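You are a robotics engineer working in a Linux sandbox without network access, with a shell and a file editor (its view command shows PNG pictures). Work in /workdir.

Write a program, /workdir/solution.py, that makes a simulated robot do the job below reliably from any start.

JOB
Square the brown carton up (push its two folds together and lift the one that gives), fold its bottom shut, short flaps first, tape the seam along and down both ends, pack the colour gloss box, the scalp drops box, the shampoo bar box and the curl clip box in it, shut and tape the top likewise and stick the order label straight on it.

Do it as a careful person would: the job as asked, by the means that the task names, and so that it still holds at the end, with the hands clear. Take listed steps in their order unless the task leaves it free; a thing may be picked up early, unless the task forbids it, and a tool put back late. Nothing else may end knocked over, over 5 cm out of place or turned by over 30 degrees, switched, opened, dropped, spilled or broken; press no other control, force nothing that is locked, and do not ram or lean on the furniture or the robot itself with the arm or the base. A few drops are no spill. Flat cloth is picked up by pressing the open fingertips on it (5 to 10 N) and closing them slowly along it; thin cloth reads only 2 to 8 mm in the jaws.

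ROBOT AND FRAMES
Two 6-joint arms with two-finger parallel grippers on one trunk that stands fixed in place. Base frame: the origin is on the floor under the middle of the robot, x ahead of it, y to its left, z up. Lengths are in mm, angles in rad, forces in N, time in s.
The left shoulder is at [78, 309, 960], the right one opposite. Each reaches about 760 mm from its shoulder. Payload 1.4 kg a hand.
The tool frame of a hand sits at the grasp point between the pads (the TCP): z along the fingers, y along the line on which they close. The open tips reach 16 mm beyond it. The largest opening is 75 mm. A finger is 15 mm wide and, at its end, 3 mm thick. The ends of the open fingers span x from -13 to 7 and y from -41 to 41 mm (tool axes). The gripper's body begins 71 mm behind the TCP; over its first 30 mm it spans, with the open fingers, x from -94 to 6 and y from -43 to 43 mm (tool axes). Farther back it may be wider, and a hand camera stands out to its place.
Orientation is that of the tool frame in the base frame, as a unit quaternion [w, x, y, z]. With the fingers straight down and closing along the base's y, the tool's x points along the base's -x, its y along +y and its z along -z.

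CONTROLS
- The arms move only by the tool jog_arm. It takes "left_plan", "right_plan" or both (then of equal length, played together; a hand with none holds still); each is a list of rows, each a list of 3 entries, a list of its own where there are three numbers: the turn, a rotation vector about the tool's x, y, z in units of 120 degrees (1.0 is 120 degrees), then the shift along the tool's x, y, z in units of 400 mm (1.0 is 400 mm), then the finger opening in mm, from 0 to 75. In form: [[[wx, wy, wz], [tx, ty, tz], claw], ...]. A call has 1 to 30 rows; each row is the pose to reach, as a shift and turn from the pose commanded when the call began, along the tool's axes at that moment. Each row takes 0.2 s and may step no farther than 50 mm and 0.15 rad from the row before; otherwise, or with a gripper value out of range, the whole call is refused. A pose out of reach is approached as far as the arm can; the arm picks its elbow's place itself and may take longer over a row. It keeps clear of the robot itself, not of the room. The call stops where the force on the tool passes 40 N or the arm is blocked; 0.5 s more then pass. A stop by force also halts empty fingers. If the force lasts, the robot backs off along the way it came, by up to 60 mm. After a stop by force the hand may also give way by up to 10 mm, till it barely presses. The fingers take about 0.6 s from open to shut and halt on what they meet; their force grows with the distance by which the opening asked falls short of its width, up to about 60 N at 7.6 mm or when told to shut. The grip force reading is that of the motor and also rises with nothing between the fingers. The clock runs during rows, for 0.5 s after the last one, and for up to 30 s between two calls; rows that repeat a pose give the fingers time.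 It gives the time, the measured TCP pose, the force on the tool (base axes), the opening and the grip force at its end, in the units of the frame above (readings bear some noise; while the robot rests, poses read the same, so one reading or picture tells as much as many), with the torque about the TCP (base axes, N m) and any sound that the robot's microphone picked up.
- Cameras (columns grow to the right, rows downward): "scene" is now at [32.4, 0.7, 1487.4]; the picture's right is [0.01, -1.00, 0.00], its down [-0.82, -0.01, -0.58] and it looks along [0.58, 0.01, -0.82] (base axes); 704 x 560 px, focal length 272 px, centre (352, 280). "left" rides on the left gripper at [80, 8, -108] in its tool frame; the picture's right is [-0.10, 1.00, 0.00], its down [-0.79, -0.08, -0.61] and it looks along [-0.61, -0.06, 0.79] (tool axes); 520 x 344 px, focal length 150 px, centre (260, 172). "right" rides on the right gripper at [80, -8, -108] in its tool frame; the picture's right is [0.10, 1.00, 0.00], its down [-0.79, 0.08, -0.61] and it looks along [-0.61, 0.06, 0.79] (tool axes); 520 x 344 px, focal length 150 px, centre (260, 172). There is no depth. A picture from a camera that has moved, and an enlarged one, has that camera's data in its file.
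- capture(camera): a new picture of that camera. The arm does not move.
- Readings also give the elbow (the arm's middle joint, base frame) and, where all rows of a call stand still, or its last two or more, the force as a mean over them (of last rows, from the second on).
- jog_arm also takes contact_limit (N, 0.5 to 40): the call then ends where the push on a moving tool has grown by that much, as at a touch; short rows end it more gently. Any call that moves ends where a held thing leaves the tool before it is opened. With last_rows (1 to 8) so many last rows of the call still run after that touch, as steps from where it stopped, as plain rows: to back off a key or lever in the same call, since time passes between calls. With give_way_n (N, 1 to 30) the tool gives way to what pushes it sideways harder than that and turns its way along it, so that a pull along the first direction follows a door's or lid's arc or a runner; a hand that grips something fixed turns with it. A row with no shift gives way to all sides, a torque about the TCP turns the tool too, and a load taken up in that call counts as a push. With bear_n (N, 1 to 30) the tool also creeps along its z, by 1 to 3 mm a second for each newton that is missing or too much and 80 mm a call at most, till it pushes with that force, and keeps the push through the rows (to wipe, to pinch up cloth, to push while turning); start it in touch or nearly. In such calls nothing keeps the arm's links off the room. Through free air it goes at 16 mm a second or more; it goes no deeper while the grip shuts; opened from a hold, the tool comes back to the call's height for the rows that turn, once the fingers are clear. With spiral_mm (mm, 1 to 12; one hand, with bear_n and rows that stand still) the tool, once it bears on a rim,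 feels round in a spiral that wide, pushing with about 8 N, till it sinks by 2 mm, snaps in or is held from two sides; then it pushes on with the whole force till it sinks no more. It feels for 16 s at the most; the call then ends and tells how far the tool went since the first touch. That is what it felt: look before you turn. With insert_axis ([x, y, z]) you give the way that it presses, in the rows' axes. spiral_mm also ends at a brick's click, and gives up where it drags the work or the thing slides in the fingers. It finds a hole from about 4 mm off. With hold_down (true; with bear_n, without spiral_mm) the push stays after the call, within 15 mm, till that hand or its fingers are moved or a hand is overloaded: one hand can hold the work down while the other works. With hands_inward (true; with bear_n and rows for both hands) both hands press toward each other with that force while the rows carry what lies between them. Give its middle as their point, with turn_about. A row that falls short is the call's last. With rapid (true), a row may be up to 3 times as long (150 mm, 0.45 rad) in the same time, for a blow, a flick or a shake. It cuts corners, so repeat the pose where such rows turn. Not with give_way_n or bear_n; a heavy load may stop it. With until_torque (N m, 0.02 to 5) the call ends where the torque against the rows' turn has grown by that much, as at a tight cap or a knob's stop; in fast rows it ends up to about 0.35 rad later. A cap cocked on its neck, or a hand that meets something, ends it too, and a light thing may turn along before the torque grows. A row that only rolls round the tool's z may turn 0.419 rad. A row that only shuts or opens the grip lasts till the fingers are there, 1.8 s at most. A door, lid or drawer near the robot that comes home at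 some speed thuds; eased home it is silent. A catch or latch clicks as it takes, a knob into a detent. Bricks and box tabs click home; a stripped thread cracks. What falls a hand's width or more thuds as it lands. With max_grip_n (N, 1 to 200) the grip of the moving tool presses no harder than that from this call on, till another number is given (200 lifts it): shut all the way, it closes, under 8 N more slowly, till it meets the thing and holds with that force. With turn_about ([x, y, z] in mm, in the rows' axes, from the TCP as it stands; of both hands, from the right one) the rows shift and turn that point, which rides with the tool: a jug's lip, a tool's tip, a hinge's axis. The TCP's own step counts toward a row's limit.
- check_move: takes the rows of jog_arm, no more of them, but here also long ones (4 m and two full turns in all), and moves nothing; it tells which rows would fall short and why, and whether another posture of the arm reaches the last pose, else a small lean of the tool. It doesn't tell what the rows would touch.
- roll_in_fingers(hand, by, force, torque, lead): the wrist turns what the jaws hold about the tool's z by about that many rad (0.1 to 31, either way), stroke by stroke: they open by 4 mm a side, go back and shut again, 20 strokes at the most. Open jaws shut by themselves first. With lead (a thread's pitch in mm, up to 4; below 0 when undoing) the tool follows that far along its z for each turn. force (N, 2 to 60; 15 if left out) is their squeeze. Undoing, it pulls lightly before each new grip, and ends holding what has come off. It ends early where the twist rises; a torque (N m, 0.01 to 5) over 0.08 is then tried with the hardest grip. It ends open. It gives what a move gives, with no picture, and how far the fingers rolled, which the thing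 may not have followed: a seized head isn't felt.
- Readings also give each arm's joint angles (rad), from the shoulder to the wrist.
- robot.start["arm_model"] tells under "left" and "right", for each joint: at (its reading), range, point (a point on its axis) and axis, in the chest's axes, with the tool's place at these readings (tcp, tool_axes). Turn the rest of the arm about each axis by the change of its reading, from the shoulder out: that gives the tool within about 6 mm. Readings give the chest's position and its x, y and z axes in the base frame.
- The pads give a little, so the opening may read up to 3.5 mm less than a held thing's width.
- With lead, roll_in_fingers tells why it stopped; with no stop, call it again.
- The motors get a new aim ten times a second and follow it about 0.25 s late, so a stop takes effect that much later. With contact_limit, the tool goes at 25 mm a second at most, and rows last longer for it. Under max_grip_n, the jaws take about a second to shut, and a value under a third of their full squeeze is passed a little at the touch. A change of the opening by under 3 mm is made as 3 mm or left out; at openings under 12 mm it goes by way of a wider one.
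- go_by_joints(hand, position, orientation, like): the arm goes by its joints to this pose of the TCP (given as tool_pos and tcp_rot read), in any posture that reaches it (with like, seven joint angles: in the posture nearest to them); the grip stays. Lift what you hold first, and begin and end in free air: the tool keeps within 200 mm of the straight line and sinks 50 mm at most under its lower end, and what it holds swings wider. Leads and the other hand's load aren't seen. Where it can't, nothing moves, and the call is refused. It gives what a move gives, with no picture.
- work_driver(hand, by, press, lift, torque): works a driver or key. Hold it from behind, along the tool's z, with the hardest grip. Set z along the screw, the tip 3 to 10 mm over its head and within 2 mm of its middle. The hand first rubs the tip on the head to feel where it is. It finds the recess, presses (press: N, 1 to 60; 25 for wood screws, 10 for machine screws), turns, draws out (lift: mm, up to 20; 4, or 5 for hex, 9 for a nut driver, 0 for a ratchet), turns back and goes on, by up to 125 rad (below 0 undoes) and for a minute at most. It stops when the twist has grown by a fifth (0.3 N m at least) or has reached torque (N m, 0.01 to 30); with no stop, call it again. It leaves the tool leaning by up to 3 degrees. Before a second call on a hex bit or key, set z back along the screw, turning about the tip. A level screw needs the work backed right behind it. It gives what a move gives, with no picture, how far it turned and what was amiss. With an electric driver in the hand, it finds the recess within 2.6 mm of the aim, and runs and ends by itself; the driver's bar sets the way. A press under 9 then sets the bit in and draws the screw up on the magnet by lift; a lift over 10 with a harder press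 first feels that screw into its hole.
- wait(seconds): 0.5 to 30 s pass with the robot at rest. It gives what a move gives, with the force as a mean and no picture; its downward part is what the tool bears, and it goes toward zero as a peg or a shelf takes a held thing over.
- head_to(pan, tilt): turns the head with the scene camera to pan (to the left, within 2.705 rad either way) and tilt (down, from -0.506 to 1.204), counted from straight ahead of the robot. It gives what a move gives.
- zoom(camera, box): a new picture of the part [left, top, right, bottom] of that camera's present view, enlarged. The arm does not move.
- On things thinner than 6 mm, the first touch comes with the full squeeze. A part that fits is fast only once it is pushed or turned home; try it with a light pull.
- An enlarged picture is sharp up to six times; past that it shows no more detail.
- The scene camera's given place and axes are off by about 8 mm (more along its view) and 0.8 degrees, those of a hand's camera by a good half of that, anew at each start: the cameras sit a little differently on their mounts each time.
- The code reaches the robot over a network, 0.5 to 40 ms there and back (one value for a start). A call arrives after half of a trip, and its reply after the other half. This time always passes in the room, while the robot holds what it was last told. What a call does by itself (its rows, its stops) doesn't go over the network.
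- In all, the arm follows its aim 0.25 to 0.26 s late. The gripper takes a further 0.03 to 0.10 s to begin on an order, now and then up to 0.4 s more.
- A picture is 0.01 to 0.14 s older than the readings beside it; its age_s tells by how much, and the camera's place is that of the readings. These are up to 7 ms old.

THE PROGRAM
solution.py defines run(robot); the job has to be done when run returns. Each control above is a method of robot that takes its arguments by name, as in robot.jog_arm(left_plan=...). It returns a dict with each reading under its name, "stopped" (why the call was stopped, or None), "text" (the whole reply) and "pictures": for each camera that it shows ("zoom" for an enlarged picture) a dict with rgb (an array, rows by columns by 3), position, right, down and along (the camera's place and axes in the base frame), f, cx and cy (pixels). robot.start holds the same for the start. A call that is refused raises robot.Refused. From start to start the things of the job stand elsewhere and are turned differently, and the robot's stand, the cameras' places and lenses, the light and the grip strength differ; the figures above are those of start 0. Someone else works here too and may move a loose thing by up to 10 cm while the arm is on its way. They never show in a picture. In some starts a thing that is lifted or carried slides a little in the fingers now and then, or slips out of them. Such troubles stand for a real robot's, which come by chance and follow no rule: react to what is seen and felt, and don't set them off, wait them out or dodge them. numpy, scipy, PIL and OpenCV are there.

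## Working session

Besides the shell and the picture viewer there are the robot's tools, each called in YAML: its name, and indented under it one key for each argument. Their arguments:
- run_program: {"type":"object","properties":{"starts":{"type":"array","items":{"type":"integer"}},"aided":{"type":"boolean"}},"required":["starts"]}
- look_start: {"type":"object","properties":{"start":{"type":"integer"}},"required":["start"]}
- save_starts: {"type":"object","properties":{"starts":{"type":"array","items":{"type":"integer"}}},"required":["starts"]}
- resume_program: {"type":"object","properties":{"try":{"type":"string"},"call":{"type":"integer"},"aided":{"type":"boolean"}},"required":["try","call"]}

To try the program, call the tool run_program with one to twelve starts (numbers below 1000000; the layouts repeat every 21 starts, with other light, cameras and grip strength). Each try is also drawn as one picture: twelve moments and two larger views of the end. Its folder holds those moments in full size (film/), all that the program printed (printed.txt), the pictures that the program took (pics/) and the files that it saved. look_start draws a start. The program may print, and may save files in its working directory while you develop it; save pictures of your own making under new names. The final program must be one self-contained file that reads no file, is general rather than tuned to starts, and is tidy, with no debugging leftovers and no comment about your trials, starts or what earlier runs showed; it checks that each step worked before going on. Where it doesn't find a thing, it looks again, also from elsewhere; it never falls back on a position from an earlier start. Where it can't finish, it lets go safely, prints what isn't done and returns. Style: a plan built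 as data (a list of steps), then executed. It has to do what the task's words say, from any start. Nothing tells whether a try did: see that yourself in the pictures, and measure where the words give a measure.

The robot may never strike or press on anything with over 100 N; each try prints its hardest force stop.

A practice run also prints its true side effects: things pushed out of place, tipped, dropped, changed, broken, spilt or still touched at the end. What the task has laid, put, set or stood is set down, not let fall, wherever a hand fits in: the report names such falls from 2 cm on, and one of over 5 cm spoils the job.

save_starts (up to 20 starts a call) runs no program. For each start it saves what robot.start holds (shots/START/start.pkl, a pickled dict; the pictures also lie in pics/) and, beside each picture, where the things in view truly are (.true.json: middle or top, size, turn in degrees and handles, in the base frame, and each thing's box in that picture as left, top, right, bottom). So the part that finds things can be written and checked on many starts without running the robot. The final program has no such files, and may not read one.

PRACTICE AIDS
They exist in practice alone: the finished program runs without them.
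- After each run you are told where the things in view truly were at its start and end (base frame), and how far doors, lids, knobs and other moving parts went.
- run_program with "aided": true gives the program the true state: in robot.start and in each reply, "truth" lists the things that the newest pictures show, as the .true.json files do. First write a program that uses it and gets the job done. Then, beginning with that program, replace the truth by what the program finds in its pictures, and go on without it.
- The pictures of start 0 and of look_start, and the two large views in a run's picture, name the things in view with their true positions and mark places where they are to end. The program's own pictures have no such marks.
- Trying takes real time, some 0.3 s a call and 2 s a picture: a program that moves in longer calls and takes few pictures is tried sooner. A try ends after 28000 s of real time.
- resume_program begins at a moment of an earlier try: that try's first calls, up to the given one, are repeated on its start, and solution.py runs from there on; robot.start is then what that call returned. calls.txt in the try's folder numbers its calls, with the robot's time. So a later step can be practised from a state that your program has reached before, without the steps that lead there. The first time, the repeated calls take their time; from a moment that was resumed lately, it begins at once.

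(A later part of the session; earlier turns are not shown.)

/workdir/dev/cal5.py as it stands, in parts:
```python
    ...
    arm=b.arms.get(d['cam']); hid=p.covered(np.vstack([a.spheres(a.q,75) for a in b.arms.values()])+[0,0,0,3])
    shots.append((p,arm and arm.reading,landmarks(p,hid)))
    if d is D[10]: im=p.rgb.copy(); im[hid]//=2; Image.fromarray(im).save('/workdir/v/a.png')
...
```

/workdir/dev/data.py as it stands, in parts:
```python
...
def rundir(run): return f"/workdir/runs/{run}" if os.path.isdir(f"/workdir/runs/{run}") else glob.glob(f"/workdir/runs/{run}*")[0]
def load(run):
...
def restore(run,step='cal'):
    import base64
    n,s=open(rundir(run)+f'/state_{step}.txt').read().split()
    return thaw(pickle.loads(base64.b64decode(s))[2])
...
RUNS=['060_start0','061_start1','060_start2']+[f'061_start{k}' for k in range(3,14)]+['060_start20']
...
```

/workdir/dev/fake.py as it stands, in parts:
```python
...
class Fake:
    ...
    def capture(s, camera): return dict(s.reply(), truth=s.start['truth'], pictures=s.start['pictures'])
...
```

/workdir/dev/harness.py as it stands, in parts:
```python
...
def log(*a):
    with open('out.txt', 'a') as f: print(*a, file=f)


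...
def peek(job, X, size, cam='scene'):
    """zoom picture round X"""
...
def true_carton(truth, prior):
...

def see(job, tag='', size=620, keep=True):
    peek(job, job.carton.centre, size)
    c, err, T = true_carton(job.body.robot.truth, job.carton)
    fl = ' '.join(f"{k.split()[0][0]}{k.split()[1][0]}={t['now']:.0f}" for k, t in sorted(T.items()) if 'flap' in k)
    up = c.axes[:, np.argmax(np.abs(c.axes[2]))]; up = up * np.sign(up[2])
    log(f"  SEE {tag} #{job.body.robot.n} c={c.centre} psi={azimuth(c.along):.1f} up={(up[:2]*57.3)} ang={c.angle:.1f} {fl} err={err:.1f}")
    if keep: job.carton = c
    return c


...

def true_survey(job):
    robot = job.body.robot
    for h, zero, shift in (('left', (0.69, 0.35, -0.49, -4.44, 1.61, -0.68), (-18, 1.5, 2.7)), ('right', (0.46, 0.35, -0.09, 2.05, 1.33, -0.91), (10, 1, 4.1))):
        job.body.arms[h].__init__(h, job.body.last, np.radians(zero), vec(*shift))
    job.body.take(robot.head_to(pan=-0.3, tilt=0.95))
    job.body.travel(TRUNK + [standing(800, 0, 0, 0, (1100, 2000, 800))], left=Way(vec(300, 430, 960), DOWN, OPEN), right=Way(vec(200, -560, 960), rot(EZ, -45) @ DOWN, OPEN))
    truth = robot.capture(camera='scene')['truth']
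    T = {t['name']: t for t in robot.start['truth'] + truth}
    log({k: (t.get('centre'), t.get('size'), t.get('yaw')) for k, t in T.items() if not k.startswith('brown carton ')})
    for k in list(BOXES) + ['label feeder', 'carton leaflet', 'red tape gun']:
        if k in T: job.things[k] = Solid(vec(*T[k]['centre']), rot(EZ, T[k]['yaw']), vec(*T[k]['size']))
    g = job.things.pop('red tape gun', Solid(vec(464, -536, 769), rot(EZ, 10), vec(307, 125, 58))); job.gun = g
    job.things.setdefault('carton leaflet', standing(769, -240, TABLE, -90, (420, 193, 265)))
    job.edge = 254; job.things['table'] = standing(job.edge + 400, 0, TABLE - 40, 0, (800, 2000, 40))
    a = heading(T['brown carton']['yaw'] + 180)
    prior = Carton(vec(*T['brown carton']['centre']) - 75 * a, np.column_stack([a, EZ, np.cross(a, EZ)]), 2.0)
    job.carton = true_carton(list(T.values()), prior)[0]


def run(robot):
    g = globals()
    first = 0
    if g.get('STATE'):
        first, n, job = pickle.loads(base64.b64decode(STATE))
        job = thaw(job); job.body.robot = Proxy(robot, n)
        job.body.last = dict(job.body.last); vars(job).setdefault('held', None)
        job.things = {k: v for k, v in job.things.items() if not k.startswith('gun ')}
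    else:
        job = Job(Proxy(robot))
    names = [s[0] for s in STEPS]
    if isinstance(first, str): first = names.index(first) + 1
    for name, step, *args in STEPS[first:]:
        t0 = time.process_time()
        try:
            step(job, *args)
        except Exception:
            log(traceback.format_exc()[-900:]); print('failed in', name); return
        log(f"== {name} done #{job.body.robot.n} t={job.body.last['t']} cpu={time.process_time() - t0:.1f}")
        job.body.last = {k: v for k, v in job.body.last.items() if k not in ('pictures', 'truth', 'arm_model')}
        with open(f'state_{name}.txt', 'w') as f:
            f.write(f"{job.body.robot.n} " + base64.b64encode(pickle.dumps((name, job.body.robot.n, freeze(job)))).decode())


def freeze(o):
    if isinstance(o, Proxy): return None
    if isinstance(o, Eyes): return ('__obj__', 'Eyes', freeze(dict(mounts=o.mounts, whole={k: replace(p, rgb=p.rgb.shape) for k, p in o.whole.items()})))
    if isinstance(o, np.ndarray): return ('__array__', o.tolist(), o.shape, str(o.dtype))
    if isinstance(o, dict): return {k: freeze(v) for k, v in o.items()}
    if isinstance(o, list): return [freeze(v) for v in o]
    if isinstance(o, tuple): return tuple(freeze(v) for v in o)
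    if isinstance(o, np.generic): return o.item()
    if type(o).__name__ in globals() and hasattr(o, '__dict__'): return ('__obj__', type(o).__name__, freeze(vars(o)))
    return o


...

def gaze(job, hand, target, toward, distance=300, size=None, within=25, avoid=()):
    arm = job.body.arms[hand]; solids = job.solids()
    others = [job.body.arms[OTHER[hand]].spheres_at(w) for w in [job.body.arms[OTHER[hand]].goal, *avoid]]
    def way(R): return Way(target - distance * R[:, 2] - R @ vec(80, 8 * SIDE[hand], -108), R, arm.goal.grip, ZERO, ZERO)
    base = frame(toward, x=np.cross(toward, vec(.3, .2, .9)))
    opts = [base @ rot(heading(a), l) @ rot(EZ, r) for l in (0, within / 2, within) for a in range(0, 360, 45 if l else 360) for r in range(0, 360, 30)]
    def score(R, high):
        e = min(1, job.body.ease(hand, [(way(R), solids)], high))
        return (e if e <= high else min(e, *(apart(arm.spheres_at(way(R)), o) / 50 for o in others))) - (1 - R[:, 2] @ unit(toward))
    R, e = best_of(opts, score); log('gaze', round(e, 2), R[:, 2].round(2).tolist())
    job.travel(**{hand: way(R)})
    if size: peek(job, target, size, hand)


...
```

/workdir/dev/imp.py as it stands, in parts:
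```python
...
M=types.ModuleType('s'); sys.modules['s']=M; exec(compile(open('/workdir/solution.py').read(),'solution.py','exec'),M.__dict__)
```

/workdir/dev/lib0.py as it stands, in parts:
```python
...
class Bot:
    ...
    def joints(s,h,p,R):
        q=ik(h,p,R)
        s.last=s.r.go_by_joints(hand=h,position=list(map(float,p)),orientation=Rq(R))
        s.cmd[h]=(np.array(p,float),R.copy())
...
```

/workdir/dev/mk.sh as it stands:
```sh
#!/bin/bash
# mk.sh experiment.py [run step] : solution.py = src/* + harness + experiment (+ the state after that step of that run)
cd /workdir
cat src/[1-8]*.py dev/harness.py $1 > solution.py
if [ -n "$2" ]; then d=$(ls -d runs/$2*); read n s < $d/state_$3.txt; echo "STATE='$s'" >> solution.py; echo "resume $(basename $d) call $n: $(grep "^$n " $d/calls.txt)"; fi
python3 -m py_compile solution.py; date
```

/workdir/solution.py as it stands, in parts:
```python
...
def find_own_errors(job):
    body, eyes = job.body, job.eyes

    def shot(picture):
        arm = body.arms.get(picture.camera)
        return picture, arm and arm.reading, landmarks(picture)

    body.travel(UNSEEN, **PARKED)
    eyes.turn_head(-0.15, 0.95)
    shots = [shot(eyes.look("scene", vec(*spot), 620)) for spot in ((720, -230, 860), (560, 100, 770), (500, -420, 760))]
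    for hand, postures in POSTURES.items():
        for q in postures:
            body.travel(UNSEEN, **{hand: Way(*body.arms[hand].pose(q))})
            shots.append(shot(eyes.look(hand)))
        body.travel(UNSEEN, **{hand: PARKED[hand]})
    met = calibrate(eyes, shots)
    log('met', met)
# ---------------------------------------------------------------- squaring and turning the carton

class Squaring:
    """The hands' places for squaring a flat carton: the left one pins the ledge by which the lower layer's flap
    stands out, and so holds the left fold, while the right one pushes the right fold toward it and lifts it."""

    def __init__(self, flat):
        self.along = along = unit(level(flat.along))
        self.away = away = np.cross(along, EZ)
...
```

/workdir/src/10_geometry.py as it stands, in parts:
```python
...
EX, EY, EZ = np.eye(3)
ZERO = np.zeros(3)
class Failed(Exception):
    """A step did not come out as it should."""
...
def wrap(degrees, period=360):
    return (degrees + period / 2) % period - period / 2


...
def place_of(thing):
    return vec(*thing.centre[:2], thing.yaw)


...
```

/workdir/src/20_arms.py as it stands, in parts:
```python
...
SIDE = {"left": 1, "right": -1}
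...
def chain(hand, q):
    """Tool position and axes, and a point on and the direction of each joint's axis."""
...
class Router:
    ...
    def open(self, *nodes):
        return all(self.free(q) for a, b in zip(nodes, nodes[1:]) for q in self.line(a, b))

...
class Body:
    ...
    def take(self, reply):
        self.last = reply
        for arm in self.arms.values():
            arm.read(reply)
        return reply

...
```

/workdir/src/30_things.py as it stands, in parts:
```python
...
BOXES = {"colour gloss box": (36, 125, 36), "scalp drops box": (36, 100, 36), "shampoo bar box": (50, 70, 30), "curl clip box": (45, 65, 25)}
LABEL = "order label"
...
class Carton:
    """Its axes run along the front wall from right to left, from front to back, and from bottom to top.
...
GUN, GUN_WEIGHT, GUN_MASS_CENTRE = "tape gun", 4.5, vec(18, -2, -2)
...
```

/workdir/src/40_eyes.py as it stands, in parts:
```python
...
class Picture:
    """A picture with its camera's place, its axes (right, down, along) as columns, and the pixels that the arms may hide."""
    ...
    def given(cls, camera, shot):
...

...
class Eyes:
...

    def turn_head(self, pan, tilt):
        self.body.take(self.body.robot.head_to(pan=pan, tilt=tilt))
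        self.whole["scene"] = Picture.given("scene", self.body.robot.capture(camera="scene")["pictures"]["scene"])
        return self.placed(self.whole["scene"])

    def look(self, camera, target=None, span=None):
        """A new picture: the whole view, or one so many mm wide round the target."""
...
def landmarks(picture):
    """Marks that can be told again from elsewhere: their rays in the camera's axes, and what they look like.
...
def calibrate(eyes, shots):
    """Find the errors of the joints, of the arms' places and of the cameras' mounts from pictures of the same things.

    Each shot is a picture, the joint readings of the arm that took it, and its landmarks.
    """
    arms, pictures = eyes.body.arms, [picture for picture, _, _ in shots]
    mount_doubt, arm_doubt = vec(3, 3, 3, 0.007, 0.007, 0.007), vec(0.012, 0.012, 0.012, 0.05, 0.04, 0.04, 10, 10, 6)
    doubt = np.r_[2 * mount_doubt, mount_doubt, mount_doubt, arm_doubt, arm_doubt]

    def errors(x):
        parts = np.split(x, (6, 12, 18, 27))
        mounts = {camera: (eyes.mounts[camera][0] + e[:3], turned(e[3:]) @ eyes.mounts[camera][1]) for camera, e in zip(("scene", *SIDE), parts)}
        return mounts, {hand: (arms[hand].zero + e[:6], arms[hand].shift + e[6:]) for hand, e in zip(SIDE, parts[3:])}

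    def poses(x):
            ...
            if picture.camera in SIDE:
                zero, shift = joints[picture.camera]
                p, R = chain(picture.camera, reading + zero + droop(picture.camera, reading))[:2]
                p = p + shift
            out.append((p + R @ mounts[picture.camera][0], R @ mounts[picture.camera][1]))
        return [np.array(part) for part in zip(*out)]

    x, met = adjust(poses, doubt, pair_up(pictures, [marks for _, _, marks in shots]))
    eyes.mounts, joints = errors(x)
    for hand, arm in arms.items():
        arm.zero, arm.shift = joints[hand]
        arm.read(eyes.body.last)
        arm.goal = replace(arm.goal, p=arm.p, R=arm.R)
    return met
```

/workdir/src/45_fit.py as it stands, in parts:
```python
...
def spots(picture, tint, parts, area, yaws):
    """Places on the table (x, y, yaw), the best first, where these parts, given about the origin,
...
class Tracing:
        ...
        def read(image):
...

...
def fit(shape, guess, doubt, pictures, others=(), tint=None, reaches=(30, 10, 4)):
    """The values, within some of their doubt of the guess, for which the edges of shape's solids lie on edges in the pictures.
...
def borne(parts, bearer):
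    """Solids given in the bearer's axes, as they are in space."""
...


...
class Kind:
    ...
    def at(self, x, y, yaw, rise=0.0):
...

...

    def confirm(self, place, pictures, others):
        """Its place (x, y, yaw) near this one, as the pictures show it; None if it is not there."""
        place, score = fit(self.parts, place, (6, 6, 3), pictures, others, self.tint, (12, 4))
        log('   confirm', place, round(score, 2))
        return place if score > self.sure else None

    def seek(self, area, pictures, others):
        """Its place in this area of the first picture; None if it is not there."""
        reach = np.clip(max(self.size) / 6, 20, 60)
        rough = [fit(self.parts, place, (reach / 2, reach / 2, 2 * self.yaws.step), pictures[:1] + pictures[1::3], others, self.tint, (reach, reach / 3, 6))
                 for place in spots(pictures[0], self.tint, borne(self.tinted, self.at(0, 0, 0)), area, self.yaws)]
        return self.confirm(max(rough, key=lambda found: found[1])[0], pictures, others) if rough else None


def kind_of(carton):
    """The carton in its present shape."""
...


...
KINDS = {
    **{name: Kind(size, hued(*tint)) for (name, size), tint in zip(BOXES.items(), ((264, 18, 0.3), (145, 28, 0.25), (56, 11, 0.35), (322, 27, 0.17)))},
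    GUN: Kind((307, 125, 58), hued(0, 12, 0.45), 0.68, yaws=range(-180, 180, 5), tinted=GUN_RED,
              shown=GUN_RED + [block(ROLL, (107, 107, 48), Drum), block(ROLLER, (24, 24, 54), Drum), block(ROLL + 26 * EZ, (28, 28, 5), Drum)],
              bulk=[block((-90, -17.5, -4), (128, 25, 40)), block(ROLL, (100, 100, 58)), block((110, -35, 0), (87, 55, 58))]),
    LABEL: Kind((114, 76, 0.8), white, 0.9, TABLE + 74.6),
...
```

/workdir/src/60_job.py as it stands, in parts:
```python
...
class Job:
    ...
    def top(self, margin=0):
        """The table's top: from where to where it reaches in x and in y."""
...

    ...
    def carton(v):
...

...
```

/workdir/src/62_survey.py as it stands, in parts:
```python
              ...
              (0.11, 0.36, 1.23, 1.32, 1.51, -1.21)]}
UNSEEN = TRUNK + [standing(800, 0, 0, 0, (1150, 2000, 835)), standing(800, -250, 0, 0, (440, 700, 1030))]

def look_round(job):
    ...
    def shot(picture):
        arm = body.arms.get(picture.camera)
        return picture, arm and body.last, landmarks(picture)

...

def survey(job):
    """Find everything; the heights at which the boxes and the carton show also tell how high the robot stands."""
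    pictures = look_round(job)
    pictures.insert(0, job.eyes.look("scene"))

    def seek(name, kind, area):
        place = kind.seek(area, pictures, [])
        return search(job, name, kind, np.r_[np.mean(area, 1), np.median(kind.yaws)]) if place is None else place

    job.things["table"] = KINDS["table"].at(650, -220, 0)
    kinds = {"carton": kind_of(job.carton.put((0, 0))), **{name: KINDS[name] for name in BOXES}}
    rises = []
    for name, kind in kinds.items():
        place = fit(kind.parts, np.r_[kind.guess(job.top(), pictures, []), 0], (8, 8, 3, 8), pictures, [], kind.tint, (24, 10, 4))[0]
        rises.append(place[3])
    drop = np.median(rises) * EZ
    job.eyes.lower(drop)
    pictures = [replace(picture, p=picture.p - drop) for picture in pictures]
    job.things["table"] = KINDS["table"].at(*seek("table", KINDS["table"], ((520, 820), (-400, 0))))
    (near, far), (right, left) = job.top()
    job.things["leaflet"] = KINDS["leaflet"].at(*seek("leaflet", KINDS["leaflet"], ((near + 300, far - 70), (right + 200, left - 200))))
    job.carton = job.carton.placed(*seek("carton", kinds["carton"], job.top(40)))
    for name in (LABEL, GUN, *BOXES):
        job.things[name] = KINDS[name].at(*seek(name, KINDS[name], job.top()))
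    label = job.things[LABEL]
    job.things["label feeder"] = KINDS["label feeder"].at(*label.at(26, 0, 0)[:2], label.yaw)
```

```bash
cd /workdir && python3 - <<'E'
p='src/62_survey.py'; s=open(p).read()
s=s.replace("arm and body.last,","arm and arm.reading,")
s=s[:s.index('def survey')]+'''def set_level(job, pictures):
    """The pictures do not tell how high the robot stands, but the height at which the things on the table then show does."""
    rises = []
    for kind in (kind_of(job.carton), *(KINDS[name] for name in BOXES)):
        for place in kind.guesses(IN_FRONT, pictures[0])[:1]:
            place, score = fit(kind.parts, np.r_[place, 0], (8, 8, 5, 8), pictures, [], kind.tint, (30, 10, 4))
            rises += [place[3]] * (score > kind.sure)
    if len(rises) < 2:
        raise Failed("the things of the job are not to be seen")
    log('rises', np.array(rises))
    drop = np.median(rises) * EZ
    job.eyes.correct({**job.eyes.mounts, "scene": (job.eyes.mounts["scene"][0] - drop @ job.eyes.whole["scene"].R, job.eyes.mounts["scene"][1])},
                     {hand: (arm.zero, arm.shift - drop) for hand, arm in job.body.arms.items()})
    return [replace(picture, p=picture.p - drop) for picture in pictures]


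def survey(job):
    pictures = look_round(job)
    pictures = set_level(job, [job.eyes.look("scene")] + pictures)

    def seek(name, kind, area):
        place = kind.seek(area, pictures, [])
        if place is None:
            raise Failed(f"the {name} is not to be seen")
        return place

    def note(name, area):
        job.things[name] = KINDS[name].at(*seek(name, KINDS[name], area))

    note("table", ((500, 850), (-420, 50)))
    (near, far), (right, left) = job.top()
    note("leaflet", ((near + 300, far - 70), (right + 200, left - 200)))
    for name in (LABEL, GUN, *BOXES):
        note(name, job.top())
    job.carton = job.carton.placed(*seek("carton", kind_of(job.carton), job.top(40)))
    job.things["label feeder"] = KINDS["label feeder"].at(*job.things[LABEL].at(26, 0, 0)[:2], job.things[LABEL].yaw)
'''
s=s.replace("UNSEEN = ","IN_FRONT = ((250, 850), (-500, 450))\nUNSEEN = ")
open(p,'w').write(s)

p='src/45_fit.py'; s=open(p).read()
s=s.replace("in spots(pictures[0], self.tint, borne(self.tinted, self.at(0, 0, 0)), area, self.yaws)]","in self.guesses(area, pictures[0])]")
s=s.replace('''    def confirm(self''','''    def guesses(self, area, picture):
        return spots(picture, self.tint, borne(self.tinted, self.at(0, 0, 0)), area, self.yaws)

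    def confirm(self''')
open(p,'w').write(s)

p='src/40_eyes.py'; s=open(p).read()
i=s.index("    eyes.mounts, joints = errors(x)")
s=s[:i]+'''    log('met', met)
    if min(sum(count > 40 for count, picture in zip(met, pictures) if picture.camera == hand) for hand in SIDE) < 7:
        raise Failed("the cameras do not agree")
    placed = [replace(picture, p=p, R=R) for picture, p, R in zip(pictures, *poses(x))]
    eyes.correct(*errors(x))
    return placed


'''
s=s.replace('''    def turn_head(self''','''    def correct(self, mounts, joints):
        self.mounts = mounts
        for hand, arm in self.body.arms.items():
            arm.zero, arm.shift = joints[hand]
            arm.read(self.body.last)
            arm.goal = replace(arm.goal, p=arm.p, R=arm.R)

    def turn_head(self''')
s=s.replace('''        self.whole["scene"] = Picture.given("scene", self.body.robot.capture(camera="scene")["pictures"]["scene"])
        return self.placed(self.whole["scene"])''','''        self.whole["scene"] = Picture.given("scene", self.body.robot.capture(camera="scene")["pictures"]["scene"])''')
s=s.replace('''    Each shot is a picture, the joint readings of the arm that took it, and its landmarks.
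''','''    Each shot is a picture, the joint readings of the arm that took it, and its landmarks. It gives the pictures with their true places.
''')
open(p,'w').write(s)

p='dev/harness.py'; s=open(p).read()
i=s.index('def true_survey'); j=s.index('def run(robot)')
s=s[:i]+s[j:]
i=s.index('def gaze(')
s=s[:i]
i=s.index('def see(job'); j=s.index('def run(robot)')
s=s[:i]+'''def brief(c):
    return f"{c.centre} psi={c.yaw:.1f} ang={c.angle:.1f} " + ' '.join(f"{w[0]}{'bt'[e > 0]}={a:.0f}" for (w, e), a in c.flaps.items() if abs(a) > 2)


def see(job, tag='', size=620, snap=True):
    if snap: peek(job, job.carton.centre, size)
    if not job.body.robot.truth: return
    c, err, T = true_carton(job.body.robot.truth, job.carton)
    up = c.axes[:, np.argmax(np.abs(c.axes[2]))]; up = up * np.sign(up[2])
    log(f"  TRUE {tag} #{job.body.robot.n} {brief(c)} up={(up[:2]*57.3)} n={len(T)}")


_fit_carton = fit_carton
def fit_carton(job, *a, **k):
    c, score = _fit_carton(job, *a, **k); was = job.carton
    log(f"  seen #{job.body.robot.n} {brief(c)} s={score:.2f} moved={c.centre[:2] - was.centre[:2]} {wrap(c.yaw - was.yaw):.1f}")
    job.carton = c; see(job, snap=False); job.carton = was
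    return c, score


def truth_of(job, name):
    t = [t for t in job.body.robot.truth or [] if t['name'] == {GUN: 'red tape gun'}.get(name, name)]
    return t and (t[0]['centre'], t[0]['yaw'], t[0]['tilt'])


'''+s[j:]
s=s.replace("""        job.body.last = dict(job.body.last); vars(job).setdefault('held', None)
        job.things = {k: v for k, v in job.things.items() if not k.startswith('gun ')}
""","")
s=s.replace("{k: replace(p, rgb=p.rgb.shape) for k, p in o.whole.items()}","{k: replace(p, rgb=p.rgb.shape, hidden=None) for k, p in o.whole.items()}")
open(p,'w').write(s)
E
cat > dev/x20.py <<'E'
def report(job):
    for n,t in job.things.items(): log(n,place_of(t),truth_of(job,n))
    log(brief(job.carton)); see(job)
STEPS=[('survey',survey),('report',report)]
E
cat > dev/replay.py <<'E'
"""survey() on the saved pictures of run 060/061; saves /workdir/v/lay/K.txt (state)"""
exec(open('/workdir/dev/data.py').read())
import base64
os.makedirs('/workdir/v/lay',exist_ok=True); os.chdir('/tmp')
for run in RUNS[int(sys.argv[1])::2]:
    D=load(run); job=restore(run,'cal'); t=time.time(); L=[]; M.log=lambda *a:L.append(a)
    job.things={}; job.carton=Carton(ZERO, np.column_stack([EY, EZ, EX]), 2.0); job.held=None; vars(job).pop('gun',None); last=job.body.last
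    for h,a in job.body.arms.items():
        a.zero,a.shift=np.zeros(6),ZERO; d=D[4 if h=='left' else 14]; g=Picture.given(h,d['shot']); p,R=chain(h,np.delete(d['read'][h+'_joint angles'],2))[:2]; job.eyes.mounts[h]=((g.p-p)@R,R.T@g.R)
    job.eyes.mounts['scene']=(ZERO,np.eye(3))
    def look_round(job):
        shots=[]
        for d in D[1:24]:
            p=placed(job,d); shots.append((p,job.body.arms[p.camera].reading if p.camera in SIDE else None,landmarks(p)))
        job.body.take(last); return calibrate(job.eyes,shots)
    M.look_round=look_round; job.eyes.look=lambda c:(lambda p:(job.body.take(last),p)[1])(placed(job,D[0]))
    try: survey(job)
    except Failed as e: print(run,e,L)
    del job.eyes.look
    T=json.load(open(rundir(run)+'/layout.json'))
    print(run,[l[1] for l in L if l[0]=='rises'],[l[2] for l in L if 'confirm' in l[0]],np.array([job.things[n].centre[:2]-T[n]['centre'][:2] for n in BOXES]).T.round(0).tolist(),round(time.time()-t),flush=True)
    open(f'/workdir/v/lay/{run[9:]}.txt','w').write('0 '+base64.b64encode(pickle.dumps(('survey',0,freeze(job)))).decode())
E
dev/mk.sh dev/x20.py;  export OMP_NUM_THREADS=1; (python3 dev/replay.py 0 & python3 dev/replay.py 1; wait)
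```

```text
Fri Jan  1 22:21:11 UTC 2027
061_start1 the curl clip box is not to be seen [('met', array([ 865,  418,  150,  854, 1772, 1874, 1312, 1266,  235,  519, 1145, 1276,  493,  971, 1261, 1369, 1031, 1662, 1931, 1538, 1893,  674, 1147])), ('rises', array([-5.6, -5.3, -3.6, -4.7, -2.1])), ('   confirm', array([ 605.9, -111.7,    0.2]), 0.72), ('   confirm', array([ 827.2, -133.4,   -0.3]), 1.09), ('   confirm', array([637.6, 176.5,   6.5]), 1.34), ('   confirm', array([ 494.1, -399.7,   17.3]), 0.84), ('   confirm', array([540.2, 219.9, -11.5]), 1.29), ('   confirm', array([355.6, 223.8, -93.7]), 1.17), ('   confirm', array([430.1, 144.8,  -2.7]), 1.17), ('   confirm', array([327.5, 328. , -17.6]), 0.63)]
060_start0 [array([ -8.8,  -9.5, -12.5,  -9.1, -13.5])] [0.64, 1.0, 1.33, 0.87, 1.01, 1.1, 1.12, 1.11, 0.81] [[-9.0, -9.0, -8.0, -9.0], [2.0, 2.0, 0.0, 2.0]] 35
060_start2 [array([ 0.8, -0.1, -0. ,  1.3, -0.4])] [0.74, 1.15, 1.39, 0.87, 1.21, 1.13, 1.06, 1.28, 0.76] [[-7.0, -9.0, -8.0, -9.0], [3.0, 4.0, 4.0, 3.0]] 31
061_start4 [array([-2.6, -2.6, -4.3, -1. , -4.3])] [0.57, 1.08, 1.25, 0.88, 1.13, 1.16, 1.07, 1.22, 0.87] [[-9.0, -8.0, -9.0, -10.0], [1.0, -0.0, 1.0, 1.0]] 35
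061_start6 [array([-5.2, -5.3, -3.7, -6.9, -7.8])] [0.76, 1.22, 1.35, 0.87, 1.24, 1.13, 1.12, 1.25, 0.92] [[-10.0, -9.0, -10.0, -9.0], [-2.0, -1.0, -2.0, -2.0]] 32
061_start8 [array([-4.4, -4.7, -5.2, -6.5, -6.5])] [0.85, 1.15, 1.37, 0.87, 1.07, 1.14, 1.05, 1.22, 0.74] [[-4.0, -3.0, -2.0, -3.0], [4.0, 4.0, 5.0, 5.0]] 30
061_start10 [array([ 0. , -1.8, -1.8, -2. , -2.1])] [0.82, 1.14, 1.36, 0.86, 1.11, 1.2, 1.13, 1.26, 0.84] [[-5.0, -5.0, -5.0, -5.0], [-2.0, -1.0, -1.0, -2.0]] 32
061_start12 [array([-2.2, -3.3, -3.4, -1.7, -4.1])] [0.77, 1.14, 1.28, 0.87, 1.1, 1.17, 1.12, 1.18, 0.81] [[-4.0, -3.0, -4.0, -3.0], [4.0, 3.0, 2.0, 4.0]] 33
060_start20 [array([-5.2, -6.5, -5.9, -3.3, -7. ])] [0.8, 1.15, 1.26, 0.82, 1.08, 1.16, 1.0, 1.23, 0.77] [[-5.0, -6.0, -5.0, -6.0], [-1.0, -1.0, 1.0, -0.0]] 33Traceback (most recent call last):
  File "/workdir/dev/replay.py", line 21, in <module>
    print(run,[l[1] for l in L if l[0]=='rises'],[l[2] for l in L if 'confirm' in l[0]],np.array([job.things[n].centre[:2]-T[n]['centre'][:2] for n in BOXES]).T.round(0).tolist(),round(time.time()-t),flush=True)
                                                                                                  ~~~~~~~~~~^^^
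KeyError: 'curl clip box'
```

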